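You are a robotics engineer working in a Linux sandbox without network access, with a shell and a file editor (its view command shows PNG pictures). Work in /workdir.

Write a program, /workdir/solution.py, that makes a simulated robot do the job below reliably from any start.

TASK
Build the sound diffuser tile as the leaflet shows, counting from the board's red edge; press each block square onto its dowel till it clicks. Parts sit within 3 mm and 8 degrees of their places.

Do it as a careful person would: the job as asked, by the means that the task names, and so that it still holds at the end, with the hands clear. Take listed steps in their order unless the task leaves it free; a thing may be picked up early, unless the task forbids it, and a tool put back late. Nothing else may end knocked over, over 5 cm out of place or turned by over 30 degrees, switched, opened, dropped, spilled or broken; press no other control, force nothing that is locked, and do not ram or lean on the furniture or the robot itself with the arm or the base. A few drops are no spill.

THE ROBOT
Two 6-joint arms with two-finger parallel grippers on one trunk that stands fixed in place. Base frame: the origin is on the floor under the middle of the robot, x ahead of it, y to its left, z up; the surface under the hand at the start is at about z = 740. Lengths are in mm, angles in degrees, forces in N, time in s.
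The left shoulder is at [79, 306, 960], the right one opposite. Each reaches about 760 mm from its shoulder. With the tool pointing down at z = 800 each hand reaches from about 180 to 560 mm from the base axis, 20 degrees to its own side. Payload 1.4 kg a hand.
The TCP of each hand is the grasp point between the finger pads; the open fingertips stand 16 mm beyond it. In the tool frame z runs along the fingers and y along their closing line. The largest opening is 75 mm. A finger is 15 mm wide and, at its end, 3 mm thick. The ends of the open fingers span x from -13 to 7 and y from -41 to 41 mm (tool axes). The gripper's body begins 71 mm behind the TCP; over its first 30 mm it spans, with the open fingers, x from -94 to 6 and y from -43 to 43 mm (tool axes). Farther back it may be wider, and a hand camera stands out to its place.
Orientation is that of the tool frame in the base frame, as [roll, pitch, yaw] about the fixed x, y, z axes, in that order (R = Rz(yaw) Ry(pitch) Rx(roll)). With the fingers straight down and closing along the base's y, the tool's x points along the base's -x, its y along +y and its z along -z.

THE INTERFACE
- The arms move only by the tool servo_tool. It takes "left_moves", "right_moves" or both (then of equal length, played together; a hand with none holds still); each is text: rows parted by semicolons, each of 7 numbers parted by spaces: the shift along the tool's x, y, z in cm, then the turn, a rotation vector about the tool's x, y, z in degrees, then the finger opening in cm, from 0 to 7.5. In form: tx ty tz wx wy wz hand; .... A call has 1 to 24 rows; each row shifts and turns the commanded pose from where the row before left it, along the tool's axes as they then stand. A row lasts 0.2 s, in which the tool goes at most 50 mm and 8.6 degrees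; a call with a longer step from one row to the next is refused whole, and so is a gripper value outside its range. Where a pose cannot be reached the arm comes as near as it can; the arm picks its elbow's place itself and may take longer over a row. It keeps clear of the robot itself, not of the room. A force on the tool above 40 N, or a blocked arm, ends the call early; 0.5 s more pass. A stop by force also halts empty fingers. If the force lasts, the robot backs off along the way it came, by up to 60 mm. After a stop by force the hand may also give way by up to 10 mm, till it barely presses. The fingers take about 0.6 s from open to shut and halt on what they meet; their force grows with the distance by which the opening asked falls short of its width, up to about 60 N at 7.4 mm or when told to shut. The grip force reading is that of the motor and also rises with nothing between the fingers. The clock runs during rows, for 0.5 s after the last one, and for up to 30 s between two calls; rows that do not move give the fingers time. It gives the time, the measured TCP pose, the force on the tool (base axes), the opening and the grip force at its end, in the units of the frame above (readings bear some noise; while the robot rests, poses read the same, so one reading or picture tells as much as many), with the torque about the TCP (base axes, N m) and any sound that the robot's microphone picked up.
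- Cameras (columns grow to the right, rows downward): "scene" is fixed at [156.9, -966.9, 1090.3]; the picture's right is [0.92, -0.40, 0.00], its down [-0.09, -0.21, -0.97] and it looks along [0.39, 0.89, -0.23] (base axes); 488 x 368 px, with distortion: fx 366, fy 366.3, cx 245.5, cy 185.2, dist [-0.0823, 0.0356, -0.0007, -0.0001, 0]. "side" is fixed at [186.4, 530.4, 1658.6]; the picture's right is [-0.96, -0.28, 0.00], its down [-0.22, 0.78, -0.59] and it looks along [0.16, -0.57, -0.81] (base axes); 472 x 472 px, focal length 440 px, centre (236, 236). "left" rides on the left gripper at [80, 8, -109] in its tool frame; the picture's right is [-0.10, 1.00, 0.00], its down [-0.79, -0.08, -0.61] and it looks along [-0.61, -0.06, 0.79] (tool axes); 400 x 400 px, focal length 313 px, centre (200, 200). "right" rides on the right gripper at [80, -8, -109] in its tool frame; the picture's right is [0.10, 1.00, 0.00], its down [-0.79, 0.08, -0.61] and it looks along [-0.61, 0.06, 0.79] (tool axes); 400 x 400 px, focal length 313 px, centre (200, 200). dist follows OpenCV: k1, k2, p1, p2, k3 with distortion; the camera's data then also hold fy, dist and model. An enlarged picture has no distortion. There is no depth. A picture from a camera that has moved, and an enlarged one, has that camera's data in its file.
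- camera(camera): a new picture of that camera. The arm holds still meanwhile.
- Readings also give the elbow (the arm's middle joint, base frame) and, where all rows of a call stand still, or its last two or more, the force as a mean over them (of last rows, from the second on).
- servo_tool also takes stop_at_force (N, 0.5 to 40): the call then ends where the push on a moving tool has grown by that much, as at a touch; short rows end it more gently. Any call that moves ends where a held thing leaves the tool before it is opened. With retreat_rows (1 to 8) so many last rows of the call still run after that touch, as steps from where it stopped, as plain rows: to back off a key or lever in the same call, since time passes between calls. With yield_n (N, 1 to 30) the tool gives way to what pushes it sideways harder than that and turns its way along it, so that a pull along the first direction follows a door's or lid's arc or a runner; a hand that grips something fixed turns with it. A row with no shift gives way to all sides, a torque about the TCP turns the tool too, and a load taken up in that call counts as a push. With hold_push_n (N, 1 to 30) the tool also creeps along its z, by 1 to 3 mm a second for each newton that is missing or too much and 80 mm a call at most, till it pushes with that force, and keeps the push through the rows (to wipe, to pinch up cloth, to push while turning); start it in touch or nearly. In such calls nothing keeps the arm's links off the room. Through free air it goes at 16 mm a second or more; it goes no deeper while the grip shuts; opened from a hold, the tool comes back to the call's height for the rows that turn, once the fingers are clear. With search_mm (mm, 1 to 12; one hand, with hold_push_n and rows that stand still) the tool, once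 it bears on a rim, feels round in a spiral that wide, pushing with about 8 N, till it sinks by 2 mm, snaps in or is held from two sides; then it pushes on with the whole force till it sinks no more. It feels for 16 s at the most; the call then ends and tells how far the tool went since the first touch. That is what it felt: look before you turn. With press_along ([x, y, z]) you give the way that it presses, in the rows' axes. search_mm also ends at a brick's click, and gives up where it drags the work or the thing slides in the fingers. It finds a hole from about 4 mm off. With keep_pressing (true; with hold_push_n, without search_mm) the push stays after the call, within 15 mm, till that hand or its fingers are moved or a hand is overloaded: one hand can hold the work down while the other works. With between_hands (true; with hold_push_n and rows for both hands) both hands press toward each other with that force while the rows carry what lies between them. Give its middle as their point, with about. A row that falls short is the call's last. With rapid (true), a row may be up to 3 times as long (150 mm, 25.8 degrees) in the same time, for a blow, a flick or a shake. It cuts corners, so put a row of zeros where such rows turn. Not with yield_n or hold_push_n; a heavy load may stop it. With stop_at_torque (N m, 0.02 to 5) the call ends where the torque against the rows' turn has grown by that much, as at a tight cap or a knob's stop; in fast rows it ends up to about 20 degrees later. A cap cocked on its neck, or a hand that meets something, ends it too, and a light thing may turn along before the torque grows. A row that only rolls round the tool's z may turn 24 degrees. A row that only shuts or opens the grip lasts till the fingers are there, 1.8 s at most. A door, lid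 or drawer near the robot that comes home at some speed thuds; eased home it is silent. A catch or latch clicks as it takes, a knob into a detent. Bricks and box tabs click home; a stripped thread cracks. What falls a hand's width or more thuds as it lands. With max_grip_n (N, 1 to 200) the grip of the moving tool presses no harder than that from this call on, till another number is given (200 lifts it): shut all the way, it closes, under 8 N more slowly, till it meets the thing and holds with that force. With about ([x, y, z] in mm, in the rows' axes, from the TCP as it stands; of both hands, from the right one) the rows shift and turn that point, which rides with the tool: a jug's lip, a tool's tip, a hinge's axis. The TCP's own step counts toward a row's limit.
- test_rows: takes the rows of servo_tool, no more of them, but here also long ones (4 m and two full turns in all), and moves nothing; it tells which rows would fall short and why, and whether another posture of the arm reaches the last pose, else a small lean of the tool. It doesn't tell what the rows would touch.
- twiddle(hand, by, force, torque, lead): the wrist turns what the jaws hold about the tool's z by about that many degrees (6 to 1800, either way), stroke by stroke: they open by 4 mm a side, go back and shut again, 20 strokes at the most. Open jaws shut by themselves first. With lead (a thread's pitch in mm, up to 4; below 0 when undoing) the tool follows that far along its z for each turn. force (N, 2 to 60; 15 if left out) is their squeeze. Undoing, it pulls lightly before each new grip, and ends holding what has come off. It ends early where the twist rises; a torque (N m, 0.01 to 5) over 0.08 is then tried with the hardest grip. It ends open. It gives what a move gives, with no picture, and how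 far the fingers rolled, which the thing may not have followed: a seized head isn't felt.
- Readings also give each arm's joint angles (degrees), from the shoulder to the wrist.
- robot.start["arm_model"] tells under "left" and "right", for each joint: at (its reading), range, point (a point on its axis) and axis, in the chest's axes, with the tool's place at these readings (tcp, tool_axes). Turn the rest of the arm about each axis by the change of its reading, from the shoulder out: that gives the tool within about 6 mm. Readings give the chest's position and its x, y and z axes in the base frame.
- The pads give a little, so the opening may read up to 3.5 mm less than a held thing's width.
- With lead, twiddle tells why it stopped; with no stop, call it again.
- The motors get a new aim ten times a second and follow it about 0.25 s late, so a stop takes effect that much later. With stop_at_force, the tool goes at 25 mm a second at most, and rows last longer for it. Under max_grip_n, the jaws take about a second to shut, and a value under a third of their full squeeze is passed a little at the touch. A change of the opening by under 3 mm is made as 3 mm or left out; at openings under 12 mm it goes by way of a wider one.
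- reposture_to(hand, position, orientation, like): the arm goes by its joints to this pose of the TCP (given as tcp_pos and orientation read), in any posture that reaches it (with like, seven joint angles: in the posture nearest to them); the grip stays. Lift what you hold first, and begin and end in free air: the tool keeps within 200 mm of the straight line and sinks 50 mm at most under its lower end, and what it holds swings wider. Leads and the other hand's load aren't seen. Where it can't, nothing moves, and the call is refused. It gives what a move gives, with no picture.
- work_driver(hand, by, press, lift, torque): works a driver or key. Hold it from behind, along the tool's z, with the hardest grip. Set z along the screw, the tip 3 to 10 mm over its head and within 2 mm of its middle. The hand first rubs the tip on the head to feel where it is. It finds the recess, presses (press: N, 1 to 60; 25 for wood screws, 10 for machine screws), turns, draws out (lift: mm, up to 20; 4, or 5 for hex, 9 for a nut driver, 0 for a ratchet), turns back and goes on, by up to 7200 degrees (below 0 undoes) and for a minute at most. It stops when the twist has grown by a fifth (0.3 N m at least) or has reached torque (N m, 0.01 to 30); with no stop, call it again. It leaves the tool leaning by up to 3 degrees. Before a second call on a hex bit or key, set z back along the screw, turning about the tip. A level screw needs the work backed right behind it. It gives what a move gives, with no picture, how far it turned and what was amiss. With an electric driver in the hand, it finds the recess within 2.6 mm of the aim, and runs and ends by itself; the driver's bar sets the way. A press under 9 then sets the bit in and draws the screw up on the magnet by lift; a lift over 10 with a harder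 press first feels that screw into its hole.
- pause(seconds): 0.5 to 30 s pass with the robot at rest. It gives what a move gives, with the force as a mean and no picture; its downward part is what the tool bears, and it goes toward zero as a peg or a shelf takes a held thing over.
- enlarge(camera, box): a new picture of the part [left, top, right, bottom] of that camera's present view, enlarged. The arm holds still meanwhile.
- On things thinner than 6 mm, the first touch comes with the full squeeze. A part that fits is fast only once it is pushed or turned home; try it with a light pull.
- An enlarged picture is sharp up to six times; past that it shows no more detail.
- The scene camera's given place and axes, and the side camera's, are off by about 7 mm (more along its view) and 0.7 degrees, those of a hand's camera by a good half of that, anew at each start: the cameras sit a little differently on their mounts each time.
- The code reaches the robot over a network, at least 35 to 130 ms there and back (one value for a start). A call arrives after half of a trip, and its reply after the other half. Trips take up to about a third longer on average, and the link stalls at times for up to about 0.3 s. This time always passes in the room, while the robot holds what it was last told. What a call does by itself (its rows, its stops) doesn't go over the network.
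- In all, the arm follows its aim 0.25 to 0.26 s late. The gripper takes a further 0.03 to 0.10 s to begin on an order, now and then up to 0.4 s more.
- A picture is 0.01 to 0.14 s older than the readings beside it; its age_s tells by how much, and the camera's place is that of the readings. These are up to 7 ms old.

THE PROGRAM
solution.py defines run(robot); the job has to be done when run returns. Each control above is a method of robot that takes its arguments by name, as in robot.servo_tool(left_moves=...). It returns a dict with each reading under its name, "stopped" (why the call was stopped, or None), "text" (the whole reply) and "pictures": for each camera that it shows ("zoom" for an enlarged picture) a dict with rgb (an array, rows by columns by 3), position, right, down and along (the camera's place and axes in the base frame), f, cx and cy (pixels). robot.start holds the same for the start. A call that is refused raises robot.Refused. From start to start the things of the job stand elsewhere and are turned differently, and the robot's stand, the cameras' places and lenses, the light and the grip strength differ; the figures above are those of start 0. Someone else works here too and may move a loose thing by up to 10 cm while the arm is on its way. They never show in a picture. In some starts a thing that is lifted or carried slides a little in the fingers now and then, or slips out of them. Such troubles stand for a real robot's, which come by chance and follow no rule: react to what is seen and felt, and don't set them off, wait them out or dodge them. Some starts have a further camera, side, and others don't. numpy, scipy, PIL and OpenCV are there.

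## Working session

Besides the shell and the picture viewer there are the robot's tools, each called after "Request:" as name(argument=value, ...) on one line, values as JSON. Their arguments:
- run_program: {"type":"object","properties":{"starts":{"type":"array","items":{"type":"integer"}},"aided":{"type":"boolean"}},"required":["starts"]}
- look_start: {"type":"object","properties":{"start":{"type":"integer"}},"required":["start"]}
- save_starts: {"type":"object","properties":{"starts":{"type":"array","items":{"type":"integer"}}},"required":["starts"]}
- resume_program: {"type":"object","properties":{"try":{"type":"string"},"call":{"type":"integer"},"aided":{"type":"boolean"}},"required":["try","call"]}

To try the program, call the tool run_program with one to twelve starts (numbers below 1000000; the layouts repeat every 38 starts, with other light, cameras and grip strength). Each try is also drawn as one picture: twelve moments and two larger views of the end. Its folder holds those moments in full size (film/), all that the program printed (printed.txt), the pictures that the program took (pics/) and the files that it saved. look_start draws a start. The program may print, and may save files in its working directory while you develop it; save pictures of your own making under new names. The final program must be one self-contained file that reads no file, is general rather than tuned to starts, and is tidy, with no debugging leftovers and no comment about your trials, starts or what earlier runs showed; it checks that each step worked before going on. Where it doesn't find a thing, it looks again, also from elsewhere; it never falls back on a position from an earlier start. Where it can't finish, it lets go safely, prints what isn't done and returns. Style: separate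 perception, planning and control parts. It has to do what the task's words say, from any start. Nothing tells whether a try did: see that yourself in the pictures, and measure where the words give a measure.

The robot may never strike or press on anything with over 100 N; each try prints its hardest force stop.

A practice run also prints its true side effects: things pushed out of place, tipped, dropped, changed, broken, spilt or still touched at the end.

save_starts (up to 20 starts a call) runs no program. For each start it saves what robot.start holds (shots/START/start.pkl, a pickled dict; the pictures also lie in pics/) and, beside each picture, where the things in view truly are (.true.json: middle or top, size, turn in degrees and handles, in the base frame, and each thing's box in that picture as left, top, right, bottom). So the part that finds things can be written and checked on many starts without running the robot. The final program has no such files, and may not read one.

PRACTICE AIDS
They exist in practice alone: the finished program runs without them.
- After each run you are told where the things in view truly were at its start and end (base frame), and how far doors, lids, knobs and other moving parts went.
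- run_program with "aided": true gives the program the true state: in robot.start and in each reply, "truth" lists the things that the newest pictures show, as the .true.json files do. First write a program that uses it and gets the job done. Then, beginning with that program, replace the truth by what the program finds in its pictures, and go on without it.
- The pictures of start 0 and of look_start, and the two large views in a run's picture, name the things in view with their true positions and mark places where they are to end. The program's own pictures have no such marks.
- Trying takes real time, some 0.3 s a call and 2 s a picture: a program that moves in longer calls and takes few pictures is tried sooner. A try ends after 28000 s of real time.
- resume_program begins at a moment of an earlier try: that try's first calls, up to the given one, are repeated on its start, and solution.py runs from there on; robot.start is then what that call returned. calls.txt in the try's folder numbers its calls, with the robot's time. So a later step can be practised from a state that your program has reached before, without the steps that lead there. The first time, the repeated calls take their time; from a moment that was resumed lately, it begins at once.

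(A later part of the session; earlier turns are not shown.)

```bash
cd /workdir; cat src/0_base.py src/1_view.py
```

```text
"""Build the sound diffuser tile: read the leaflet, then press every block onto its dowel.

The parts, in order: geometry, robot model, perception, planning, control, the job.
Lengths are in mm, angles in radians unless a name or a comment says degrees.
"""
import functools
import itertools
from collections import Counter, namedtuple

import cv2
import numpy as np
from scipy.spatial.transform import Rotation

TABLE_Z = 740.0
BLOCK_WIDTH = 38.0
BLOCK_HEIGHTS = {"beige": 30.0, "orange": 55.0, "purple": 80.0, "grey": 105.0}  # leaflet's order
BOARD_SIZE = (200.0, 200.0, 20.0)  # the red edge lies at the board's +y
RED_WIDTH = 13.4
PITCH = 40.0
DOWEL_RADIUS, DOWEL_HEIGHT = 4.0, 12.0
CELLS = list(itertools.product(range(4), range(4)))  # (row from the red edge, column)
LEAFLET_SIZE = (420.0, 297.0, 4.0)
LEAFLET_LEAN = np.radians(30.0)
PLAN_MIDDLE, PLAN_SCALE = (127.5, -85.5), 0.52  # the leaflet's view "from above"


# ======================================================================================
# Geometry
# ======================================================================================

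def rot_x(angle):
    c, s = np.cos(angle), np.sin(angle)
    return np.array([[1.0, 0, 0], [0, c, -s], [0, s, c]])


def rot_y(angle):
    c, s = np.cos(angle), np.sin(angle)
    return np.array([[c, 0, s], [0, 1.0, 0], [-s, 0, c]])


def rot_z(angle):
    c, s = np.cos(angle), np.sin(angle)
    return np.array([[c, -s, 0], [s, c, 0], [0, 0, 1.0]])


def make_pose(position=(0, 0, 0), rotation=None):
    pose = np.eye(4)
    pose[:3, 3] = position
    if rotation is not None:
        pose[:3, :3] = rotation
    return pose


def inverse(pose):
    back = pose[:3, :3].T
    return make_pose(-back @ pose[:3, 3], back)


def from_step(step):
    """The pose given by a shift and a rotation vector."""
    return make_pose(step[:3], cv2.Rodrigues(np.array(step[3:6], float))[0])


def to_step(pose):
    return np.r_[pose[:3, 3], Rotation.from_matrix(pose[:3, :3]).as_rotvec()]


def shifted(pose, shift):
    return make_pose(pose[:3, 3] + shift, pose[:3, :3])


def raised(pose, height):
    return shifted(pose, (0, 0, height))


def transform(pose, points):
    return np.asarray(points, float) @ pose[:3, :3].T + pose[:3, 3]


def adjoint(pose):
    """Carries a small motion given in the pose's own axes over to the base frame."""
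    result = np.zeros((6, 6))
    result[:3, :3] = result[3:, 3:] = pose[:3, :3]
    result[:3, 3:] = np.cross(pose[:3, 3], pose[:3, :3].T).T
    return result


def unit(vectors):
    return vectors / np.maximum(np.linalg.norm(vectors, axis=-1, keepdims=True), 1e-9)


def spread(mm, degrees):
    """Standard deviations of a pose, each given as one number or per axis."""
    return np.r_[np.broadcast_to(mm, 3), np.radians(np.broadcast_to(degrees, 3))]


def box_corners(size):
    return np.array(list(itertools.product((-0.5, 0.5), repeat=3))) * size


def cell_point(cell, height=0.0):
    """The middle of a cell, so high over the board's top, in the board's axes."""
    row, column = cell
    return np.array([(column - 1.5) * PITCH, (1.5 - row) * PITCH, BOARD_SIZE[2] / 2 + height])


# ======================================================================================
# Robot model
# ======================================================================================

SIDES = {"left": 1.0, "right": -1.0}
TOOL_DOWN = np.diag([-1.0, 1.0, -1.0])
# Joint angles count from the posture with the upper arm upright and the tool straight down.
# The elbow is kept well short of straight, where the arm strays from its readings.
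JOINT_LOW = np.radians([-147, -87, -58, -177, -87, -117])
JOINT_HIGH = np.radians([147, 117, 84, -3, 87, 117])
JOINT_STIFFNESS = np.array([80.0, 80.0, 80.0, 10.0, 10.0, 10.0]) * 1000  # N mm per radian
FLEX = 0.17  # mm per newton that the arm bends unread
UPPER_ARM, FOREARM, WRIST_DROP = 264.0, (245.0, 0.0, 60.0), 74.0
WRIST_IN_TOOL = np.array([-44.0, 0.0, -166.3])
ELBOW_BEND = np.arctan2(FOREARM[0], FOREARM[2])  # from straight, at a joint angle of zero
FULL_OPENING = 75.0
FINGER_FRONT = 6.5
# A finger's cross sections in the tool frame: z, rear x, inner and outer y beyond the pad.
FINGER_SECTIONS = np.array([(16.0, -6.5, 0.0, 2.5), (-10.5, -28.0, 0.7, 7.3),
                            (-36.0, -54.0, 2.4, 17.9), (-52.0, -94.0, 4.0, 24.5),
                            (-72.0, -94.0, 4.0, 24.5)])


def finger_corners(sign, opening, section):
    z, rear, inner, outer = section
    return np.array([(x, sign * (opening / 2 + y), z) for x, y in
                     ((FINGER_FRONT, inner), (FINGER_FRONT, outer), (rear, outer), (rear, inner))])


def tool_rotation(yaw, tilt):
    """Fingers leaning by tilt toward the direction yaw; the closing line stays level."""
    return rot_z(yaw) @ rot_y(-tilt) @ TOOL_DOWN


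def read_tool_pose(reply, side):
    rotation = Rotation.from_euler("xyz", reply[side + "_orientation"], degrees=True)
    return make_pose(reply[side + "_tcp_pos"], rotation.as_matrix())


def read_camera_pose(picture):
    u, _, v = np.linalg.svd(np.array([picture["right"], picture["down"], picture["along"]]).T)
    return make_pose(picture["position"], u @ v)


class ArmModel:
    """An arm's kinematics, and the errors between its readings and where it truly is.

    The errors are joint offsets, the place of the arm's foot, the camera's seat on the
    tool and the play of the joints, six numbers each. The scene's filter estimates them.
    """
    OFFSETS, FOOT, SEAT, PLAY = (slice(i, i + 6) for i in range(0, 24, 6))
    PRIOR = np.r_[np.radians([0.7, 0.8, 0.8, 4, 4, 4]), spread([12, 6, 4], 0.7), spread(4.5, 0.35),
                  np.radians([0.06, 0.08, 0.1, 0.17, 0.17, 0.13])]

    def __init__(self, side, start):
        self.side, self.sign = side, SIDES[side]
        self.foot = make_pose((60.0, 300.0 * self.sign, round(start["chest position"][2])))
        self.mount = (inverse(read_tool_pose(start, side))
                      @ read_camera_pose(start["pictures"][side]))
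        self.errors = np.zeros(24)
        self.neutral = None

    def links(self, joints):
        """The frames of the six joints and of the tool."""
        steps = (((0, 0, 0), rot_z(joints[0])), ((20, 0, 0), rot_y(joints[1])),
                 ((0, 0, UPPER_ARM), rot_y(joints[2])), (FOREARM, rot_y(joints[3])),
                 ((0, 0, -WRIST_DROP), rot_x(joints[4])), ((0, 0, 0), rot_z(joints[5])),
                 (WRIST_IN_TOOL, TOOL_DOWN))
        frames = [self.foot]
        for position, rotation in steps:
            frames.append(frames[-1] @ make_pose(position, rotation))
        return frames[1:]

    def solve(self, pose, least_bend=0.0):
        """The joint angles at which the readings give this pose, or the nearest ones."""
        wrist = transform(pose, WRIST_IN_TOOL) - self.foot[:3, 3]
        swing = np.arctan2(wrist[1], wrist[0])
        m = rot_z(-swing) @ pose[:3, :3] @ TOOL_DOWN
        pitch = np.arctan2(m[0, 2], m[2, 2])
        out = np.hypot(wrist[0], wrist[1]) - 20 + WRIST_DROP * np.sin(pitch)
        up = wrist[2] + WRIST_DROP * np.cos(pitch)
        fore = np.hypot(FOREARM[0], FOREARM[2])
        cosine = (out ** 2 + up ** 2 - UPPER_ARM ** 2 - fore ** 2) / (2 * UPPER_ARM * fore)
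        bend = max(np.arccos(min(1.0, max(-1.0, cosine))), least_bend)
        shoulder = np.arctan2(out, up) - np.arctan2(fore * np.sin(bend),
                                                    UPPER_ARM + fore * np.cos(bend))
        elbow = bend - ELBOW_BEND
        return np.array([swing, shoulder, elbow, pitch - shoulder - elbow,
                         np.arcsin(min(1.0, max(-1.0, -m[1, 2]))), np.arctan2(m[1, 0], m[1, 1])])

    @staticmethod
    def reserve(joints):
        """How far the posture is from the joints' ends, in degrees; the elbow's count half."""
        return np.degrees(min(np.min((joints - JOINT_LOW) * (1, 1, 0.5, 1, 1, 1)),
                              np.min(JOINT_HIGH - joints)))

    def reaches(self, true_pose, reserve=0.1):
        return self.reserve(self.joints_for(true_pose)) >= reserve

    def _foot_error(self):
        error = from_step(self.errors[self.FOOT])
        error[:3, 3] += self.foot[:3, 3] - error[:3, :3] @ self.foot[:3, 3]
        return error

    def true_links(self, joints):
        error = self._foot_error()
        return [error @ frame for frame in
                self.links(joints + self.errors[self.OFFSETS] + self.errors[self.PLAY])]

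    def true_tool(self, joints):
        return self.true_links(joints)[-1]

    def true_mount(self):
        return from_step(self.errors[self.SEAT]) @ self.mount

    def joints_for(self, true_pose):
        """The joint readings at which the tool truly has this pose, or is stretched toward it."""
        offsets = self.errors[self.OFFSETS] + self.errors[self.PLAY]
        least_bend = ELBOW_BEND + JOINT_LOW[2] + offsets[2]
        return self.solve(inverse(self._foot_error()) @ true_pose, least_bend) - offsets

    def joint_motions(self, joints):
        """Columns: the motion of the tool, in the base frame, per radian of each joint."""
        frames = self.true_links(joints)
        axes = np.array([frame[:3, axis] for frame, axis in zip(frames, (2, 1, 1, 1, 0, 2))])
        return np.c_[np.cross([frame[:3, 3] for frame in frames[:6]], axes), axes].T

    def error_motions(self, joints):
        """How the tool and the camera move with each of the errors."""
        by_joint = self.joint_motions(joints)
        tool = np.c_[by_joint, adjoint(self.foot), np.zeros((6, 6)), by_joint]
        camera = tool.copy()
        camera[:, self.SEAT] = adjoint(self.true_tool(joints))
        return tool, camera

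    def lead(self, joints, point, force):
        """How far the soft joints' aims must lead for the tool to exert a force at a point."""
        wrench = np.r_[force, np.cross(point, force)]
        return wrench @ self.joint_motions(joints) / JOINT_STIFFNESS


# ======================================================================================
# Perception
# ======================================================================================

COLOURS = ("beige", "orange", "purple", "grey", "red", "dowel", "pale")
BEIGE, ORANGE, PURPLE, GREY, RED, DOWEL, PALE = range(len(COLOURS))
TAKEN_FOR = {BEIGE: DOWEL, ORANGE: DOWEL, PURPLE: GREY, GREY: GREY}  # in mirrored light
OUTLINE, CREASE, THIN_LINE, SHEEN = range(4)
GRAZING = 0.35  # a face seen more obliquely than this sine mirrors the table and loses its colour

Marks = namedtuple("Marks", "point along outward colour form length")
Hits = namedtuple("Hits", "body depth facing")


def ramp(values, low, high):
    return np.clip((values - low) / (high - low), 0.0, 1.0)


class View:
    """One picture of a hand camera, with its pixels sorted into the colours of the job."""

    def __init__(self, arm, picture, opening):
        self.arm, self.opening = arm, opening
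        self.picture, self.truth = picture, REC and REC.last and REC.last.get("truth")  # DEV
        self.rgb = np.asarray(picture["rgb"], np.float32)
        self.size = np.array(self.rgb.shape[1::-1])
        self.focal = picture["f"]
        self.middle = np.array([picture["cx"], picture["cy"]]) - 0.5
        self.joints = arm.solve(read_camera_pose(picture) @ inverse(arm.mount))
        self.place()
        gripper = self._gripper_mask()
        margin = 2 * int(self.focal / 90) + 1
        self.free = cv2.dilate(gripper, np.ones((margin, margin), np.uint8)) == 0
        self.colours = self._sort_colours(gripper)

    def place(self):
        """Take the true poses of the tool and the camera from the arm's model."""
        self.tool = self.arm.true_tool(self.joints)
        self.camera = self.tool @ self.arm.true_mount()

    def to_camera(self, points):
        return (points - self.camera[:3, 3]) @ self.camera[:3, :3]

    def project(self, points):
        seen = self.to_camera(points)
        return seen[..., :2] / np.maximum(seen[..., 2:], 1.0) * self.focal + self.middle

    def sensitivity(self, points, normals):
        """Rows: pixels along the normal per motion of the point's body in the base frame."""
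        seen = self.to_camera(points)
        slope = np.c_[normals, -np.sum(normals * seen[:, :2], axis=1) / seen[:, 2]]
        slope = slope * (self.focal / seen[:, 2:]) @ self.camera[:3, :3].T
        return np.c_[slope, np.cross(points, slope)]

    def rays(self, pixels):
        slopes = (pixels - self.middle) / self.focal
        return np.c_[slopes, np.ones(len(pixels))] @ self.camera[:3, :3].T

    def inside(self, pixels, border=0):
        return np.all((pixels >= border) & (pixels <= self.size - 1 - border), axis=-1)

    def at(self, image, pixels):
        index = np.clip(np.rint(pixels), 0, self.size - 1).astype(int)
        return image[index[..., 1], index[..., 0]]

    def shows(self, pixels):
        return self.inside(pixels) & self.at(self.free, pixels)

    def flatten(self, image, origin, across, down, shape):
        """The image as it lies on a plane: pixel (i, j) is at origin + j across + i down."""
        lens = np.array([[self.focal, 0, self.middle[0]], [0, self.focal, self.middle[1]],
                         [0, 0, 1]])
        plane = np.array([across, down, origin - self.camera[:3, 3]], float).T
        warp = lens @ self.camera[:3, :3].T @ plane
        flat = cv2.warpPerspective(image.astype(np.float32), warp, (shape[1], shape[0]),
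                                   flags=cv2.INTER_LINEAR | cv2.WARP_INVERSE_MAP)
        rows, columns = np.ogrid[:shape[0], :shape[1]]
        flat[warp[2, 0] * columns + warp[2, 1] * rows + warp[2, 2] < 10] = 0
        return flat

    def _gripper_mask(self):
        pieces = [box_corners((101, 150, 40)) + (-44, 0, -81)]
        for sign in (-1, 1):
            sections = [finger_corners(sign, self.opening, s) for s in FINGER_SECTIONS]
            pieces += [np.r_[a, b] for a, b in zip(sections, sections[1:])]
        mask = np.zeros(self.rgb.shape[:2], np.uint8)
        for piece in pieces:
            pixels = np.rint(self.project(transform(self.tool, piece))).astype(np.int32)
            cv2.fillConvexPoly(mask, cv2.convexHull(pixels), 1)
        return mask

    def _white_balance(self, tint, light, gripper):
        """The camera's tint on colourless things: first the gripper's, then the table's."""
        if self.arm.neutral is None:
            core = cv2.erode(gripper, np.ones((31, 31), np.uint8)) > 0
            self.arm.neutral = np.median(tint[core], axis=0)
        bright = self.free & (light > 0.5 * np.percentile(light[self.free], 80))
        tints = tint[bright & (self.rgb.max(axis=2) < 250)][::5]
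        neutral = self.arm.neutral
        for _ in range(4):
            near = tints[np.linalg.norm(tints - neutral, axis=1) < 0.1]
            if len(near) < 400:
                return self.arm.neutral
            neutral = near.mean(axis=0)
        self.arm.neutral = 0.7 * self.arm.neutral + 0.3 * neutral
< truncated lines 353-563 >
...rts in groups for part in parts])
        owner = np.concatenate([np.full(len(part.point), index)
                                for index, parts in groups for part in parts])
        pixel = view.project(marks.point)
        along = view.project(marks.point + 0.1 * marks.along) - pixel
        normal = unit(along)[:, ::-1] * (1, -1)
        outward = view.project(marks.point + 0.1 * marks.outward) - pixel
        normal *= np.where(np.sum(normal * outward, axis=1) < 0, -1, 1)[:, None]
        half = np.minimum(5 * np.linalg.norm(along, axis=1) * marks.length, 4.0)
        along = unit(along) * half[:, None]
        depth = view.to_camera(marks.point)[:, 2]
        keep = view.inside(pixel, 5) & (depth > 25)
        for probe in (along, -along, -2.5 * normal, 2.5 * normal):
            other, other_depth, _ = cast(view, bodies, pixel + probe)
            keep &= (owner < 0) | (view.at(view.free, pixel + probe)
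                                   & ((other == owner) | (other_depth > depth - 3)))
        behind = np.array([body.colour for body in bodies] + [-1])[other]
        self.contrast = ((marks.form == OUTLINE) & (behind != marks.colour))[keep]
        self.view, self.owner, self.point = view, owner[keep], marks.point[keep]
        self.pixel, self.normal, self.along = pixel[keep], normal[keep], along[keep]
        self.colour, self.form = marks.colour[keep], marks.form[keep]
        self.slack = np.hypot(1.0, 0.35 * view.focal / depth[keep])  # pixels
        self.found, self.weight = self.pixel, np.zeros(len(self.pixel))

    def search(self, reach):
        """Find each point's edge within reach pixels along its normal."""
        flank = int(self.FLANK / self.STEP)
        count = int(np.ceil(reach.max() / self.STEP)) + flank
        offsets = self.STEP * np.arange(-count, count + 1)
        line = self.pixel[:, None] + offsets[:, None] * self.normal[:, None]
        profile = np.mean([cv2.remap(self.view.rgb, np.float32(line + share * self.along[:, None]),
                                     None, cv2.INTER_LINEAR, borderMode=cv2.BORDER_REPLICATE)
                           for share in np.linspace(-1, 1, 7)], axis=0)
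        profile = cv2.GaussianBlur(profile, (7, 1), 1.1)
        light = profile.mean(axis=2)
        level = cv2.blur(light, (13, 1)) + 25
        signal = np.dstack([light, 2 * (profile[..., :2] - profile[..., 1:])])
        step = np.linalg.norm(np.gradient(signal, self.STEP, axis=1), axis=2) / level
        groove = (np.minimum(np.roll(light, 3, 1), np.roll(light, -3, 1)) - light) / level
        ridge = (np.roll(light, 3, 1) + np.roll(light, -3, 1) - 2 * light) / level
        strength = np.where((self.form == THIN_LINE)[:, None], ridge, step)
        index = np.clip(np.rint(line), 0, self.view.size - 1).astype(int)
        own = self.view.colours[index[..., 1], index[..., 0], self.colour[:, None]]
        within, beyond = np.roll(own, flank, 1), np.roll(own, -flank, 1)
        fits = within * np.where(self.contrast[:, None], 1 - 0.7 * beyond, 0.5 + 0.5 * beyond)
        fits = np.maximum(fits, 0.3 * (self.form == SHEEN)[:, None])
        before, after = np.roll(strength, 1, 1), np.roll(strength, -1, 1)
        peak = (strength >= before) & (strength > after) & (strength > 0.012)
        peak &= (abs(offsets) <= reach[:, None]) & ((self.form != THIN_LINE)[:, None] | (groove > 0))
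        quality = peak * fits * abs(strength) / (abs(strength) + 0.05)
        best = np.argmax(quality * np.exp(-0.7 * (offsets / reach[:, None]) ** 2), axis=1)
        pick = np.arange(len(best)), best
        curve = np.minimum(before[pick] - 2 * strength[pick] + after[pick], -1e-9)
        fine = np.clip(0.5 * (before[pick] - after[pick]) / curve, -0.5, 0.5)
        self.found = self.pixel + (offsets[best] + self.STEP * fine)[:, None] * self.normal
        self.weight = np.where(quality[pick] > 0.08, quality[pick], 0.0)
        self.weight[(reach > self.NEAR) & ((self.form == THIN_LINE) | (self.colour == DOWEL))] = 0

    def misses(self):
        return np.sum((self.found - self.view.project(self.point)) * self.normal, axis=1)


class Sighting(namedtuple("Sighting", "area colour marks edges")):
    """What a picture says of a body: the pixels where it should show, the share of them in
    its colour, the edge points in view and the share of them that lie on an edge."""

    @property
    def quality(self):
        return self.colour * self.edges

    @property
    def good(self):
        return self.marks >= 8 and self.edges > 0.55 and self.colour + self.edges > 1.35

    @property
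    def bad(self):
        return self.area > 900 and self.colour + (self.edges if self.marks >= 8 else self.colour) < 0.9

    @property
    def doubtful(self):
        return self.bad or (self.marks >= 16 and not self.good)


UNSEEN = Sighting(0, 0.0, 0, 0.0)


def tile_sighting(board, sightings):
    """The sighting of the board and the blocks on it, taken as one."""
    area, colour, marks, edges = np.array([UNSEEN] + [
        sighting for body, sighting in sightings.items() if board in (body, body.carrier)]).T
    return Sighting(area.sum(), area @ colour / max(area.sum(), 1),
                    marks.sum(), marks @ edges / max(marks.sum(), 1))


class Scene:
    """The things and both arms' errors, estimated together by an iterated Kalman filter."""
    SLOTS = 22
    EDGE_NOISE = 0.7  # pixels

    def __init__(self, start):
        self.arms = {side: ArmModel(side, start) for side in SIDES}
        self.clear()

    def clear(self):
        for arm in self.arms.values():
            arm.errors = np.zeros_like(arm.errors)
        self.bodies = []
        self.board = self.leaflet = self.plan = None
        self.covariance = np.diag(np.r_[ArmModel.PRIOR, ArmModel.PRIOR,
                                        np.zeros(6 * self.SLOTS)] ** 2)

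    @property
    def blocks(self):
        return [body for body in self.bodies if isinstance(body, Block)]

    @property
    def loose(self):
        return [block for block in self.blocks if block.carrier is None]

    @property
    def resting(self):
        return [block for block in self.blocks if not isinstance(block.carrier, ArmModel)]

    @property
    def complete(self):
        """Whether the place of every block is known."""
        return bool(self.plan) and len(self.blocks) >= len(self.plan)

    def load(self, arm):
        return next((block for block in self.blocks if block.carrier is arm), None)

    @staticmethod
    def _index(thing):
        if isinstance(thing, ArmModel):
            return np.arange(24) + (0 if thing.side == "left" else 24)
        return np.arange(6) + 48 + 6 * thing.slot

    def add(self, body):
        body.slot = min(set(range(self.SLOTS)) - {other.slot for other in self.bodies})
        self.bodies.append(body)

    def remove(self, body):
        self._fade(self._index(body), 0.0)
        self.bodies.remove(body)

    def assign(self, body, carrier, local):
        """Give the body a new carrier and pose, unrelated to the old ones."""
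        body.carrier, body.local = carrier, local
        self._fade(self._index(body), 0.0)

    def _fade(self, index, share):
        self.covariance[index] *= share
        self.covariance[:, index] *= share

    def doubt(self, body, deviations):
        """Allow for a motion of the body, given along and about its own axes."""
        index = self._index(body)
        self.covariance[index, index] += deviations ** 2

    def doubt_slide(self, body, mm, degrees):
        """Allow for the body's having slid and turned on a level surface."""
        index = self._index(body)
        axes = np.kron(np.eye(2), body.pose()[:3, :3].T) * spread([mm, mm, 0], [0, 0, degrees])
        self.covariance[np.ix_(index, index)] += axes @ axes.T

    def _renew_play(self, view):
        """The joints' play changes from one picture to the next."""
        index, kept = self._index(view.arm)[ArmModel.PLAY], 0.5
        self._fade(index, kept)
        view.arm.errors[ArmModel.PLAY] *= kept
        self.covariance[index, index] += (1 - kept ** 2) * ArmModel.PRIOR[ArmModel.PLAY] ** 2

    def snapshot(self):
        return (self.covariance.copy(), [(arm, arm.errors.copy()) for arm in self.arms.values()],
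                [(body, body.local) for body in self.bodies])

    def restore(self, snapshot):
        covariance, arms, bodies = snapshot
        self.covariance, self.bodies = covariance.copy(), [body for body, _ in bodies]
        for arm, errors in arms:
            arm.errors = errors.copy()
        for body, local in bodies:
            body.local = local

    def present(self, view):
        """The bodies that may show in the view."""
        bodies = []
        for body in self.bodies:
            if body.carrier is view.arm or not isinstance(body.carrier, ArmModel):
                corners = transform(body.pose(view.tool), box_corners(body.size))
                pixels = view.project(corners)
                if (np.all(pixels.max(axis=0) > 0) and np.all(pixels.min(axis=0) < view.size)
                        and view.to_camera(corners)[:, 2].max() > 30):
                    bodies.append(body)
        return bodies

    def _rows(self, view, bodies, owners, slopes):
        """How points of the bodies move in the picture with each number of the state."""
        tool, camera = view.arm.error_motions(view.joints)
        rows = np.zeros((len(slopes), len(self.covariance)))
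        rows[:, self._index(view.arm)] = -slopes @ camera
        for owner in np.unique(owners):
            own = np.flatnonzero(owners == owner)
            carrier = view.arm
            if owner >= 0:
                body, carrier = bodies[owner], bodies[owner].carrier
                rows[np.ix_(own, self._index(body))] = slopes[own] @ adjoint(body.pose(view.tool))
            if carrier is not None:
                motions = tool if carrier is view.arm else adjoint(carrier.pose())
                rows[np.ix_(own, self._index(carrier))] += slopes[own] @ motions
        return rows

    def _apply(self, snapshot, change):
        _, arms, bodies = snapshot
        for arm, errors in arms:
            arm.errors = errors + change[self._index(arm)]
        for body, local in bodies:
            body.local = local @ from_step(change[self._index(body)])

    def align(self, view, body, seen):
        """Shift the state, as a start for a fit, till the body shows where the pose seen does."""
        corners = np.repeat(box_corners(body.size), 2, axis=0)
        normals = np.tile(np.eye(2), (8, 1))
        points = transform(body.pose(view.tool), corners)
        misses = np.sum((view.project(transform(seen, corners)) - view.project(points)) * normals, 1)
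        rows = self._rows(view, [body], np.zeros(16, int), view.sensitivity(points, normals))
        spreads = rows @ self.covariance @ rows.T + 25 * np.eye(16)
        self._apply(self.snapshot(), self.covariance @ rows.T @ np.linalg.solve(spreads, misses))
        view.place()

    def fit(self, view, ignore=(), fingers=False, limit=EdgeMatch.NEAR):
        """Bring the state into line with the edges in the view, which lie up to limit pixels from
        where they are expected; returns each body's sighting."""
        self._renew_play(view)
        view.place()
        prior, covariance = self.snapshot(), self.covariance
        bodies = self.present(view)
        fitted = [body for body in bodies if body not in ignore]
        if not fitted and not fingers:
            return self._sightings(view, bodies, None)
        change = np.zeros(len(covariance))
        gain = identity = np.eye(len(covariance))
        for _ in range(6 if limit <= EdgeMatch.NEAR else 9):
            match = EdgeMatch(view, bodies, fitted, fingers)
            if not len(match.point):
                break
            rows = self._rows(view, bodies, match.owner, view.sensitivity(match.point, match.normal))
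            reach = np.minimum(3 * np.sqrt(np.sum(rows @ covariance * rows, axis=1) + 1), limit)
            last, limit = limit <= 2, max(2.0, 0.55 * reach.max())
            reach = np.maximum(reach, 2 * match.slack)
            match.search(reach)
            misses = match.misses() + rows @ change
            for scale in (0.5, 0.3, 0.2):
                weight = match.weight / (1 + ((misses - rows @ change) / (scale * reach)) ** 2) ** 2
                weighted = rows.T * weight / (self.EDGE_NOISE * match.slack) ** 2
                gain = identity + covariance @ (weighted @ rows)
                change = np.linalg.solve(gain, covariance @ (weighted @ misses))
            self._apply(prior, change)
            view.place()
            match.weight[abs(misses - rows @ change) > match.slack] = 0
            if last:
                break
        covariance = np.linalg.solve(gain, covariance)
        self.covariance = (covariance + covariance.T) / 2
        return self._sightings(view, bodies, match)

    @staticmethod
    def _sightings(view, bodies, match):
        stride = 3
        labels, _, facing = render(view, bodies, stride)
        labels[~view.free[::stride, ::stride] | (facing < GRAZING)] = -1
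        colours = view.colours[::stride, ::stride]
        sightings = {}
        for index, body in enumerate(bodies):
            own = colours[labels == index][:, list(body.own_colours)].sum(axis=1)
            hits = match.weight[match.owner == index] > 0 if match else []
            share = 1.0 if not body.own_colours else float(own.mean()) if len(own) else 0.0
            sightings[body] = Sighting(len(own) * stride ** 2, share, len(hits),
                                       float(np.mean(hits)) if len(hits) else 0.0)
        return sightings

    def observe(self, view, fingers=False):
        """Fit the view; things that don't match get a wider search and are else left out."""
        for block in self.blocks:
            if block.carrier is None:
                self.doubt_slide(block, 0.15, 0.3)
        before = self.snapshot()
        sightings = self.fit(view, fingers=fingers)
        odd = [body for body, sighting in sightings.items() if sighting.doubtful]
        if not odd:
            return sightings
        self.restore(before)
        for body in odd:
            self._widen(body)
        wider = self.fit(view, fingers=fingers)
        failed = [body for body in odd if not wider.get(body, UNSEEN).good]
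        if not failed:
            return wider
        self.restore(before)
        for body in set(odd) - set(failed):
            self._widen(body)
        final = self.fit(view, ignore=failed, fingers=fingers)
        return {**final, **{body: sightings[body] for body in failed}}

    def _widen(self, body):
        if isinstance(body.carrier, ArmModel):
            self.doubt(body, spread(4.0, 6.0))
        elif body.carrier is None:
            self.doubt_slide(body, 5.0, 8.0 if isinstance(body, Block) else 2.0)
        else:
            self.doubt_slide(body, 0.5, 2.0)
```

```bash
cd /workdir; cat src/2_find.py
```

```text
WORK_ORIGIN, WORK_SPAN = np.array([120.0, -620.0]), np.array([800.0, 1240.0])
NEAREST_X = 172.0  # of a block in front of the robot's platform
FARTHEST = 745.0  # from an arm's foot, of a block that it might reach


def flatten_level(view, image, height, scale):
    """The image as it lies on a level plane over the work area: rows along y, columns along x."""
    shape = (int(WORK_SPAN[1] / scale), int(WORK_SPAN[0] / scale))
    return view.flatten(image, np.r_[WORK_ORIGIN, height], (scale, 0, 0), (0, scale, 0), shape)


def turned_grid(radius, scale, yaw):
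    """The coordinates of a square template's pixels in axes turned by yaw."""
    ticks = scale * np.arange(-int(radius / scale), int(radius / scale) + 1)
    x, y = np.meshgrid(ticks, ticks)
    return x * np.cos(yaw) + y * np.sin(yaw), y * np.cos(yaw) - x * np.sin(yaw)


def correlate(image, template):
    return cv2.filter2D(image, -1, template.astype(np.float32), borderType=cv2.BORDER_CONSTANT)


def best_spot(score, scale):
    _, value, _, spot = cv2.minMaxLoc(score)
    return value, scale * np.array(spot, float)


def find_board(views):
    """The board's pose, from its wooden square and red edge, or None."""
    scale, half = 4.0, BOARD_SIZE[0] / 2
    total = 0
    for view in views:
        total = total + np.array([flatten_level(view, layer * view.free, TABLE_Z + BOARD_SIZE[2], scale)
                                  for layer in np.moveaxis(view.colours, 2, 0)])
    shares = total / np.maximum(total.sum(axis=0), 1)
    wood, red = shares[BEIGE] + shares[RED], shares[RED]
    tile = wood + 0.7 * shares[[ORANGE, PURPLE]].sum(axis=0) + 0.3 * shares[GREY] - shares[PALE]
    best = (0.45, None)
    for yaw in np.radians(np.arange(0, 360, 4)):
        x, y = turned_grid(160, scale, yaw)
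        edge = np.maximum(abs(x), abs(y))
        square, rim = edge < half, (edge >= half) & (edge < half + 12)
        strip = square & (y > half - RED_WIDTH)
        score = (correlate(tile, 0.7 * square / square.sum())
                 - correlate(wood, 0.3 * rim / rim.sum()) + correlate(red, 0.4 * strip / strip.sum()))
        value, spot = best_spot(score, scale)
        if value > best[0]:
            middle = np.r_[WORK_ORIGIN + spot, TABLE_Z + BOARD_SIZE[2] / 2]
            best = (value, make_pose(middle, rot_z(yaw)))
    return best[1]


def match_board(scene, view):
    """Fit a view of the board, which may show far from where it is expected; returns whether
    it then matches. If it doesn't, the scene stays as it was."""
    before = scene.snapshot()
    best = (0.62, before)
    for searches, limit in ((0, EdgeMatch.NEAR), (1, 45.0), (1, EdgeMatch.NEAR), (3, 30.0), (1, 80.0)):
        scene.restore(before)
        view.place()
        for _ in range(searches):
            seen = find_board([view])
            if seen is not None:
                scene.align(view, scene.board, seen)
        sighting = tile_sighting(scene.board, scene.fit(view, (), view.opening > 70, limit))
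        log("board", view.arm.side, searches, limit, "%d %.2f %d %.2f" % sighting)  # DEV
        if sighting.marks > 100 and sighting.quality > best[0]:
            best = (sighting.quality, scene.snapshot())
        if best[0] > 0.8:
            break
    scene.restore(best[1])
    view.place()
    return best[1] is not before


def find_leaflet(views, board):
    """The pose of the leaflet behind the board, from the outline of its plan, or None."""
    scale, half, shape = 2.5, BOARD_SIZE[0] / 2, (64, 360)
    x, y = (values / PLAN_SCALE for values in turned_grid(66, scale, 0.0))
    edge = np.maximum(abs(x), abs(y))
    strip = (edge < half) & (y > half - RED_WIDTH)
    templates = (strip, (edge < half) & (edge > 2 * PITCH) & ~strip,
                 (edge > half + 4) & (edge < half + 18) & (y < half))
    layers = [np.dstack([view.colours[..., [RED, BEIGE, PALE]], np.ones(view.free.shape)])
              * view.free[..., None] for view in views]
    best = (0.55, None)
    for gap, yaw in itertools.product(np.arange(90, 240, 6), np.radians([-10, 0, 10])):
        axes = rot_z(yaw - np.pi / 2) @ rot_x(np.pi / 2 - LEAFLET_LEAN)
        origin = np.r_[board.local[:2, 3] + (gap, 0), TABLE_Z] - axes[:, 0] * scale * shape[1] / 2
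        total = sum(view.flatten(layer, origin, scale * axes[:, 0], scale * axes[:, 1], shape)
                    for view, layer in zip(views, layers))
        score = sum(correlate(total[..., i] / np.maximum(total[..., 3], 2), part / part.sum())
                    for i, part in enumerate(templates)) / 3
        value, spot = best_spot(score, scale)
        if value > best[0]:
            middle = origin + axes @ np.r_[spot - PLAN_MIDDLE, -LEAFLET_SIZE[2] / 2]
            best = (value, make_pose(middle, axes))
    return best[1]


def in_sight(scene, view, points, body):
    """Which of a body's points lie in the picture and aren't hidden by other things."""
    pixels = view.project(points)
    depth = cast(view, [other for other in scene.present(view) if other is not body], pixels).depth
    return view.shows(pixels) & (depth > view.to_camera(points)[:, 2])


def colours_at(scene, views, points, body):
    """The mean colour shares at points of a body, over the views that show them, or None."""
    seen = np.concatenate([view.at(view.colours, view.project(points))[in_sight(scene, view, points, body)]
                           for view in views])
    return seen.mean(axis=0) if len(seen) >= len(points) else None


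def find_dowels(scene, views):
    """The cells of the board that have a dowel, or None if that isn't plain for some cell."""
    dowels = []
    for cell in CELLS:
        points = transform(scene.board.local, [cell_point(cell, z) for z in (4, 6, 8)])
        shares = colours_at(scene, views, points, scene.board)
        if shares is None or 0.12 < shares[DOWEL] + shares[ORANGE] < 0.45:
            return None
        if shares[DOWEL] + shares[ORANGE] > 0.12:
            dowels.append(cell)
    return dowels


def read_plan(scene, views):
    """The kind of block that the leaflet shows on each dowel, or None if it isn't plain."""
    patch = np.array(list(itertools.product((-10, 0, 10), (-10, 0, 10), (0,))))
    plan = {}
    for cell in scene.board.dowels:
        points = scene.leaflet.plan_points(cell_point(cell) + patch)
        shares = colours_at(scene, views, points, scene.leaflet)
        if shares is None:
            return None
        votes = shares[[BEIGE, ORANGE, PURPLE, GREY]] + (0, 0, 0, shares[PALE])
        if votes.max() < 0.55:
            return None
        plan[cell] = COLOURS[int(np.argmax(votes))]
    return plan


def leftovers(scene, view, colour):
    """Two layers of the view: what no known thing explains, and what of that has this colour."""
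    bodies = scene.present(view)
    labels = cv2.resize(np.float32(render(view, bodies).body), tuple(map(int, view.size)),
                        interpolation=cv2.INTER_NEAREST).astype(int)
    explained = np.zeros(labels.shape)
    for index, body in enumerate(bodies):
        if body is not scene.board or body.colour == colour:
            own = view.colours[..., list(body.own_colours)].sum(axis=2) if body.own_colours else 1
            explained += (labels == index) * ramp(own, 0.1, 0.5)
    unknown = view.free * (1 - explained)
    return unknown, unknown * ramp(view.colours[..., colour], 0.1, 0.5)


def block_guesses(scene, layers, kind, lying, level):
    """Poses, best first, at which a block resting on that level would explain left-over pixels."""
    scale, length = 2.0, BLOCK_HEIGHTS[kind]
    height, long_side = (BLOCK_WIDTH, length) if lying else (length, BLOCK_WIDTH)
    votes = seen = 0
    for view, (unknown, tinted) in layers.items():
        top = flatten_level(view, np.dstack([tinted, unknown]), level + height, scale)
        below = np.maximum(*(flatten_level(view, unknown - tinted, level + share * height, scale)
                             for share in (0.15, 0.55)))
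        votes, seen = votes + top[..., 0] * (1 - 0.6 * below), seen + top[..., 1]
    footprint = np.float32(votes / np.maximum(seen, 1)) ** 2
    yaws = np.radians(np.arange(0, 180 if lying else 90, 10))
    scores = []
    for yaw in yaws:
        x, y = turned_grid(long_side / 2 + 22, scale, yaw)
        edge = np.maximum(abs(x) - long_side / 2, abs(y) - BLOCK_WIDTH / 2)
        face, rim = edge < -1, (edge > 1) & (edge < 8)
        scores.append(correlate(footprint, face / face.sum() - rim / rim.sum()))
    places = WORK_ORIGIN + scale * np.dstack(np.indices(footprint.shape)[::-1])
    if level > TABLE_Z:
        possible = np.linalg.norm(places - scene.board.local[:2, 3], axis=2) < 0.7 * BOARD_SIZE[0]
    else:
        possible = (places[..., 0] > NEAREST_X) & np.any(
            [np.linalg.norm(places - arm.foot[:2, 3], axis=2) < FARTHEST
             for arm in scene.arms.values()], axis=0)
    score, turn = np.max(scores, axis=0) * possible, np.argmax(scores, axis=0)
    guesses = []
    while len(guesses) < (3 if level > TABLE_Z else 8):
        _, value, _, spot = cv2.minMaxLoc(score)
        if value < 0.2:
            break
        rotation = rot_z(yaws[turn[spot[::-1]]]) @ rot_y(np.pi / 2 if lying else 0.0)
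        guesses.append(make_pose(np.r_[places[spot[::-1]], level + height / 2], rotation))
        cv2.circle(score, spot, int(30 / scale), 0, -1)
    return guesses


def try_block(scene, views, block):
    """Fit a supposed block to the views; returns how well it matches, 0 to 1. Nothing else
    in the scene changes."""
    before, cameras = scene.snapshot(), [(view.tool, view.camera) for view in views]
    scene.add(block)
    scene.doubt_slide(block, 5.0, 8.0)
    scene.doubt(block, block.tumbled * spread(3.0, 6.0))
    corners = transform(block.local, 0.7 * box_corners(block.size))
    worth = {view: np.sum(in_sight(scene, view, corners, block))
             / np.linalg.norm((view.camera[:3, 3] - corners[0]) * (1, 1, 0.6)) for view in views}
    best = [view for view in sorted(views, key=worth.get, reverse=True)[:4] if worth[view]]
    sightings = [scene.fit(view).get(block, UNSEEN) for view in best]
    scene.restore(before)
    for view, poses in zip(views, cameras):
        view.tool, view.camera = poses
    return sum(s.marks * s.colour * s.edges for s in sightings) / (sum(s.marks for s in sightings) + 12)


def best_block(scene, views, kind, guess, tumbled):
    """The block that matches the views best near a guessed pose, and how well it does."""
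    best = (0.0, None)
    for turn in np.radians([0, 0, 30, -30]):
        block = Block(kind, make_pose(guess[:3, 3], rot_z(turn) @ guess[:3, :3]))
        block.tumbled = tumbled
        quality = try_block(scene, views, block)
        if quality > best[0]:
            best, guess = (quality, block), block.local
        if not 0.15 < best[0] < 0.7:
            break
    log("guess", kind, guess[:2, 3], round(best[0], 2), guess[2, 2:])  # DEV
    return best


def find_blocks(scene, views, ghosts=(), tumbled=False):
    """Add to the scene the blocks seen in the views, as many as the plan needs, but none at the
    places of ghosts. The plainest come first: they explain what hides the others. Unless they
    may have tumbled, they stand on the table."""
    wanted, ways = Counter(scene.plan.values()), [(False, TABLE_Z)]
    if tumbled:
        heights = {DOWEL_HEIGHT / 2} | {block.size[2] for block in scene.blocks if block.cell}
        levels = [TABLE_Z] + [TABLE_Z + BOARD_SIZE[2] + height for height in heights]
        ways = list(itertools.product((False, True), levels))
    for least, kind in itertools.product((0.62, 0.56, 0.5), reversed(BLOCK_HEIGHTS)):
        missing = wanted[kind] - sum(block.kind == kind for block in scene.blocks)
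        if missing <= 0 or not views:
            continue
        layers = {view: leftovers(scene, view, COLOURS.index(kind)) for view in views}
        found = [best_block(scene, views, kind, guess, tumbled)
                 for way in ways for guess in block_guesses(scene, layers, kind, *way)]
        for quality, block in sorted(found, key=lambda entry: -entry[0]):
            taken = [other.pose()[:3, 3] for other in scene.resting] + list(ghosts)
            if quality > least and missing and all(
                    np.linalg.norm(place - block.local[:3, 3]) > 28 for place in taken):
                scene.add(block)
                scene.doubt_slide(block, 2.0, 3.0)
                scene.doubt(block, tumbled * spread(1.5, 3.0))
                missing -= 1


def find_hole(scene, view, block):
    """Turn a tumbled block end over end if the view shows that its hole isn't where it is thought
    to be; returns whether that was so."""
    angles = np.radians(np.arange(0, 360, 30))
    for sign in (1, -1):
        rings = [transform(block.local, np.c_[radius * np.cos(angles), radius * np.sin(angles),
                                              np.full(len(angles), sign * block.size[2] / 2)])
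                 for radius in (1.2, 2.8, 9.0, 12.0)]
        points = np.concatenate(rings)
        facing = sign * block.local[:3, 2] @ unit(view.camera[:3, 3] - points[0])
        if facing < GRAZING or not in_sight(scene, view, points, block).all():
            continue
        middle, around = np.split(view.at(view.rgb, view.project(points)).mean(axis=1), 2)
        contrast = np.percentile(middle, 30) / np.median(around)
        log("hole", block, sign, round(facing, 2), round(contrast, 2), round(np.median(around)))  # DEV
        if contrast < 0.75 if sign > 0 else contrast > 0.9:
            scene.assign(block, None, block.local @ make_pose(rotation=rot_x(np.pi)))
            scene.doubt(block, spread(1.0, 2.0))
            return True
    return False


def displacement(body, first, second):
    """How far the body's corners move, at most, from one pose to another."""
    return np.linalg.norm(transform(second - first, box_corners(body.size)), axis=1).max()


def find_load(scene, view):
    """Search for the held block, which may have slid and swung between the fingers; returns its
    pose in the tool frame if that is plainly another than before, else None."""
    block, before, stride = scene.load(view.arm), scene.snapshot(), 4
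    held, others = block.local, [body for body in scene.present(view) if body is not block]
    behind = render(view, others, stride)
    colours = view.colours[::stride, ::stride]
    alike = np.array([body.colour == block.colour for body in others] + [False])[behind.body]
    gain = np.minimum(2 * colours[..., block.colour] + colours[..., TAKEN_FOR[block.colour]] - 1, ~alike)
    gain *= view.free[::stride, ::stride] / 5

    def cover(local):
        block.local = local
        return gain[render(view, [block], stride).depth < behind.depth].sum()

    def refined(local, doubt):
        scene.assign(block, view.arm, local)
        scene.doubt(block, doubt)
        sighting = scene.fit(view, ignore=others).get(block, UNSEEN)
        result = cover(block.local) + 2 * sighting.marks * (2 * sighting.edges - 1), block.local
        scene.restore(before)
        return result

    down = -view.tool[2, :3] * (1, 0, 1)
    guesses = [make_pose(GRIP_POINT, rot_y(np.radians(swing))) @ shifted(held, slide * down - GRIP_POINT)
               for slide, swing in itertools.product(range(-8, 36, 4), range(-35, 36, 5))]
    guesses = sorted(guesses, key=cover, reverse=True)[:10]
    score, local = max((refined(guess, spread(3.0, 4.0)) for guess in guesses), key=lambda match: match[0])
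    better = score - refined(held, spread(0.3, 0.5))[0]
    if better > 8: log("load %.0f %.0f" % (score, better), to_step(local @ inverse(held)) * (1, 1, 1, 57, 57, 57))  # DEV
    return local if better > 12 and displacement(block, held, local) > 2 else None
```

```bash
cd /workdir; sed -n 100,320p src/1_view.py
```

```text
        for _ in range(4):
            near = tints[np.linalg.norm(tints - neutral, axis=1) < 0.1]
            if len(near) < 400:
                return self.arm.neutral
            neutral = near.mean(axis=0)
        self.arm.neutral = 0.7 * self.arm.neutral + 0.3 * neutral
        return neutral

    def _sort_colours(self, gripper):
        smooth = cv2.GaussianBlur(self.rgb, (0, 0), 0.8)
        logs, light = np.log(smooth + 6) + 0.2 * (smooth / 255) ** 4, smooth.mean(axis=2)
        tint = logs[..., :2] - logs[..., 1:]
        tint = tint - self._white_balance(tint, light, gripper)
        reddish, yellowish = tint[..., 0], tint[..., 1]
        light = light / max(np.percentile(light[self.free], 85), 1.0)
        purple = ramp(0.5 * reddish - yellowish, 0.3, 0.5) * ramp(yellowish, -0.1, -0.25)
        red = ramp(reddish - 0.5 * yellowish, 0.55, 0.8) * (1 - purple)
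        rest = 1 - purple - red
        deep = rest * ramp(yellowish + reddish, 0.7, 0.9)
        orange = deep * ramp(reddish - 0.3 * yellowish, 0.17, 0.27)
        beige = (rest - deep) * ramp(yellowish + 0.3 * reddish, 0.11, 0.19)
        grey = (rest - deep - beige) * ramp(light, 0.62, 0.42)
        pale = rest - deep - beige - grey
        brown = beige * ramp(light, 0.5, 0.38)  # may also be orange in shade, or grey mirroring wood
        rusty = brown * ramp(reddish - 0.7 * yellowish, 0.05, 0.15)
        salmon = (beige - brown) * ramp(reddish - 0.7 * yellowish, 0.12, 0.19)  # orange in glare
        return np.dstack([beige - salmon, orange + rusty + salmon, purple, grey + brown - rusty, red,
                          deep - orange, pale]).astype(np.float32)


def line_marks(view, start, end, outward, colour, form):
    """Evenly spaced points of a straight edge, to be looked for in the picture."""
    pixels = np.clip(view.project(np.array([start, end])), -400, 800)
    count = int(np.clip(np.linalg.norm(pixels[1] - pixels[0]) / 7, 2, 36))
    shares = 0.04 + 0.92 * (np.arange(count)[:, None] + 0.5) / count
    return Marks(start + shares * (end - start), np.tile(unit(end - start), (count, 1)),
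                 np.tile(outward, (count, 1)), np.full(count, colour), np.full(count, form),
                 np.full(count, 0.9 * np.linalg.norm(end - start) / count))


def join_marks(parts):
    return Marks(*(np.concatenate(field) for field in zip(*parts)))


class Body:
    """A box-shaped thing. Its pose is kept relative to its carrier: the board, a hand or none."""
    colour = PALE
    own_colours = ()
    mirroring = GRAZING

    def __init__(self, size, local):
        self.size, self.local = np.array(size, float), local
        self.carrier = None
        self.slot = None

    def pose(self, tool=None):
        if self.carrier is None:
            return self.local
        return (tool if isinstance(self.carrier, ArmModel) else self.carrier.local) @ self.local

    def box_marks(self, view, skip=()):
        """The box's edges that face the camera."""
        pose, half = self.pose(view.tool), self.size / 2
        eye = transform(inverse(pose), view.camera[:3, 3])
        faces = [sign * axis for axis in np.eye(3) for sign in (-1, 1)]
        parts = []
        for first, second in itertools.combinations(faces, 2):
            if first @ second or tuple(first + second) in skip:
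                continue
            middle, reach = (first + second) * half, (1 - abs(first + second)) * half
            sight = unit(eye - middle)
            low, high = sorted((first @ sight, second @ sight))
            if high > 0.03 and not 0 < low < 0.1:
                ends = transform(pose, [middle - reach, middle + reach])
                form = CREASE if low > 0 else OUTLINE if high > self.mirroring else SHEEN
                parts.append(line_marks(view, *ends, pose[:3, :3] @ unit(middle), self.colour, form))
        return parts

    def marks(self, view):
        return self.box_marks(view)


class Block(Body):
    """A block; its hole is in the face at -z."""

    def __init__(self, kind, local):
        super().__init__((BLOCK_WIDTH, BLOCK_WIDTH, BLOCK_HEIGHTS[kind]), local)
        self.kind, self.colour = kind, COLOURS.index(kind)
        self.own_colours = (self.colour,)
        self.cell = None
        self.tumbled = False  # if so, its hole may prove to be at the other end
        self.detours = 0

    @property
    def mirroring(self):
        """In the hand's shade, the sheen outweighs a dark colour at steeper angles too."""
        return 0.6 if self.colour == PURPLE and isinstance(self.carrier, ArmModel) else GRAZING

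    @property
    def upright(self):
        """Whether it stands on the table with its hole down."""
        return self.local[2, 2] > 0.98 and self.local[2, 3] - self.size[2] / 2 < TABLE_Z + 10

    def __repr__(self):
        return f"{self.kind} block"


class Board(Body):
    colour = BEIGE
    own_colours = (BEIGE, RED, DOWEL)

    def __init__(self, local):
        super().__init__(BOARD_SIZE, local)
        self.dowels = list(CELLS)

    def seat(self, cell, kind):
        """The pose of a block that is home on the cell's dowel."""
        return self.local @ make_pose(cell_point(cell, BLOCK_HEIGHTS[kind] / 2))

    def marks(self, view):
        half, _, top = self.size / 2
        axes = self.local[:3, :3]

        def line(start, end, outward, colour, form):
            ends = transform(self.local, [(*start, top), (*end, top)])
            return line_marks(view, *ends, axes @ (*outward, 0), colour, form)

        parts = self.box_marks(view, skip=[(0, 1, 1)])
        for y, sign in ((half, 1), (half - RED_WIDTH, -1)):
            parts.append(line((-half, y), (half, y), (0, sign), RED, OUTLINE))
        for at in PITCH * np.arange(-2, 3):
            parts.append(line((at, -2 * PITCH), (at, 2 * PITCH), (1, 0), BEIGE, THIN_LINE))
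            parts.append(line((-2 * PITCH, at), (2 * PITCH, at), (0, 1), BEIGE, THIN_LINE))
        turns = np.radians([0, 45, 90, 135, 180, 225, 270, 315])
        heights = DOWEL_HEIGHT * np.array([1, 1, 0.5, 0, 0, 0, 0.5, 1])
        for cell in self.dowels:
            foot = transform(self.local, cell_point(cell))
            away = foot - view.camera[:3, 3]
            angles = np.arctan2(away[1], away[0]) + turns
            outward = np.c_[np.cos(angles), np.sin(angles), np.zeros(8)]
            parts.append(Marks(foot + DOWEL_RADIUS * outward + np.outer(heights, (0, 0, 1)),
                               outward[:, [1, 0, 2]] * (-1, 1, 0), outward, np.full(8, DOWEL),
                               np.full(8, OUTLINE), np.full(8, 2.0)))
        return parts


class Leaflet(Body):
    def __init__(self, local):
        super().__init__(LEAFLET_SIZE, local)

    def plan_points(self, points):
        """Where points (x, y) of the board are drawn in the leaflet's view from above."""
        flat = np.asarray(points)[:, :2] * PLAN_SCALE + PLAN_MIDDLE
        return transform(self.local, np.c_[flat, np.full(len(flat), self.size[2] / 2)])

    def marks(self, view):
        h = BOARD_SIZE[0] / 2
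        r = h - RED_WIDTH
        edges = (((-h, h), (h, h), (0, 1), RED), ((-h, r), (h, r), (0, -1), RED),
                 ((-h, -h), (h, -h), (0, -1), BEIGE), ((-h, -h), (-h, r), (-1, 0), BEIGE),
                 ((h, -h), (h, r), (1, 0), BEIGE))
        return [line_marks(view, *self.plan_points([start, end]),
                           self.local[:3, :2] @ outward, colour, OUTLINE)
                for start, end, outward, colour in edges]


def finger_marks(view):
    """The outline of the open fingers, which tells how the camera sits on the tool."""
    parts = []
    for sign in (-1, 1):
        tip, waist, hip, root = (finger_corners(sign, view.opening, s) for s in FINGER_SECTIONS[:4])
        edges = ((tip[1], waist[1], (0, sign, 0)), (waist[1], root[1], (0, sign, 0)),
                 (tip[3], waist[3], (0, -sign, 0)), (waist[3], hip[3], (0, -sign, 0)),
                 (tip[0], tip[1], (0, 0, 1)))
        parts += [line_marks(view, *transform(view.tool, [start, end]),
                             view.tool[:3, :3] @ outward, GREY, OUTLINE)
                  for start, end, outward in edges]
    return parts


def cast(view, bodies, pixels):
    """For each pixel, the index of the nearest body seen there (or -1), its depth and the sine
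    of the angle at which the ray meets it."""
    rays = view.rays(pixels)
    nearest, depth = np.full(len(pixels), -1), np.full(len(pixels), np.inf)
    facing = np.zeros(len(pixels))
    for index, body in enumerate(bodies):
        pose = body.pose(view.tool)
        corners = view.project(transform(pose, box_corners(body.size)))
        near = np.flatnonzero(np.all((pixels >= corners.min(axis=0))
                                     & (pixels <= corners.max(axis=0)), axis=1))
        eye = transform(inverse(pose), view.camera[:3, 3])
        way = rays[near] @ pose[:3, :3] + 1e-12
        a, b = (-body.size / 2 - eye) / way, (body.size / 2 - eye) / way
        enter, leave = np.minimum(a, b).max(axis=1), np.maximum(a, b).min(axis=1)
        hit = (enter < leave) & (enter > 0) & (enter < depth[near])
        nearest[near[hit]], depth[near[hit]] = index, enter[hit]
        facing[near[hit]] = np.max(abs(unit(way)) * (np.minimum(a, b) == enter[:, None]), axis=1)[hit]
    return Hits(nearest, depth, facing)


def render(view, bodies, stride=2):
    """The hits of the whole picture, as grids of every stride-th pixel."""
    columns, rows = np.meshgrid(*(np.arange(0, n, stride) for n in view.size))
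    hits = cast(view, bodies, np.c_[columns.ravel(), rows.ravel()].astype(float))
    return Hits(*(field.reshape(rows.shape) for field in hits))


class EdgeMatch:
    """The bodies' unhidden edge points, each paired with the edge found near it in a picture."""
    STEP, FLANK = 0.5, 2.0  # pixels
    NEAR = 14.0  # pixels; beyond this, one grid line or dowel could be taken for the next

    def __init__(self, view, bodies, fitted, fingers):
        groups = [(bodies.index(body), body.marks(view)) for body in fitted]
        groups += [(-1, finger_marks(view))] if fingers else []
        marks = join_marks([part for _, parts in groups for part in parts])
        owner = np.concatenate([np.full(len(part.point), index)
                                for index, parts in groups for part in parts])
        pixel = view.project(marks.point)
        along = view.project(marks.point + 0.1 * marks.along) - pixel
```

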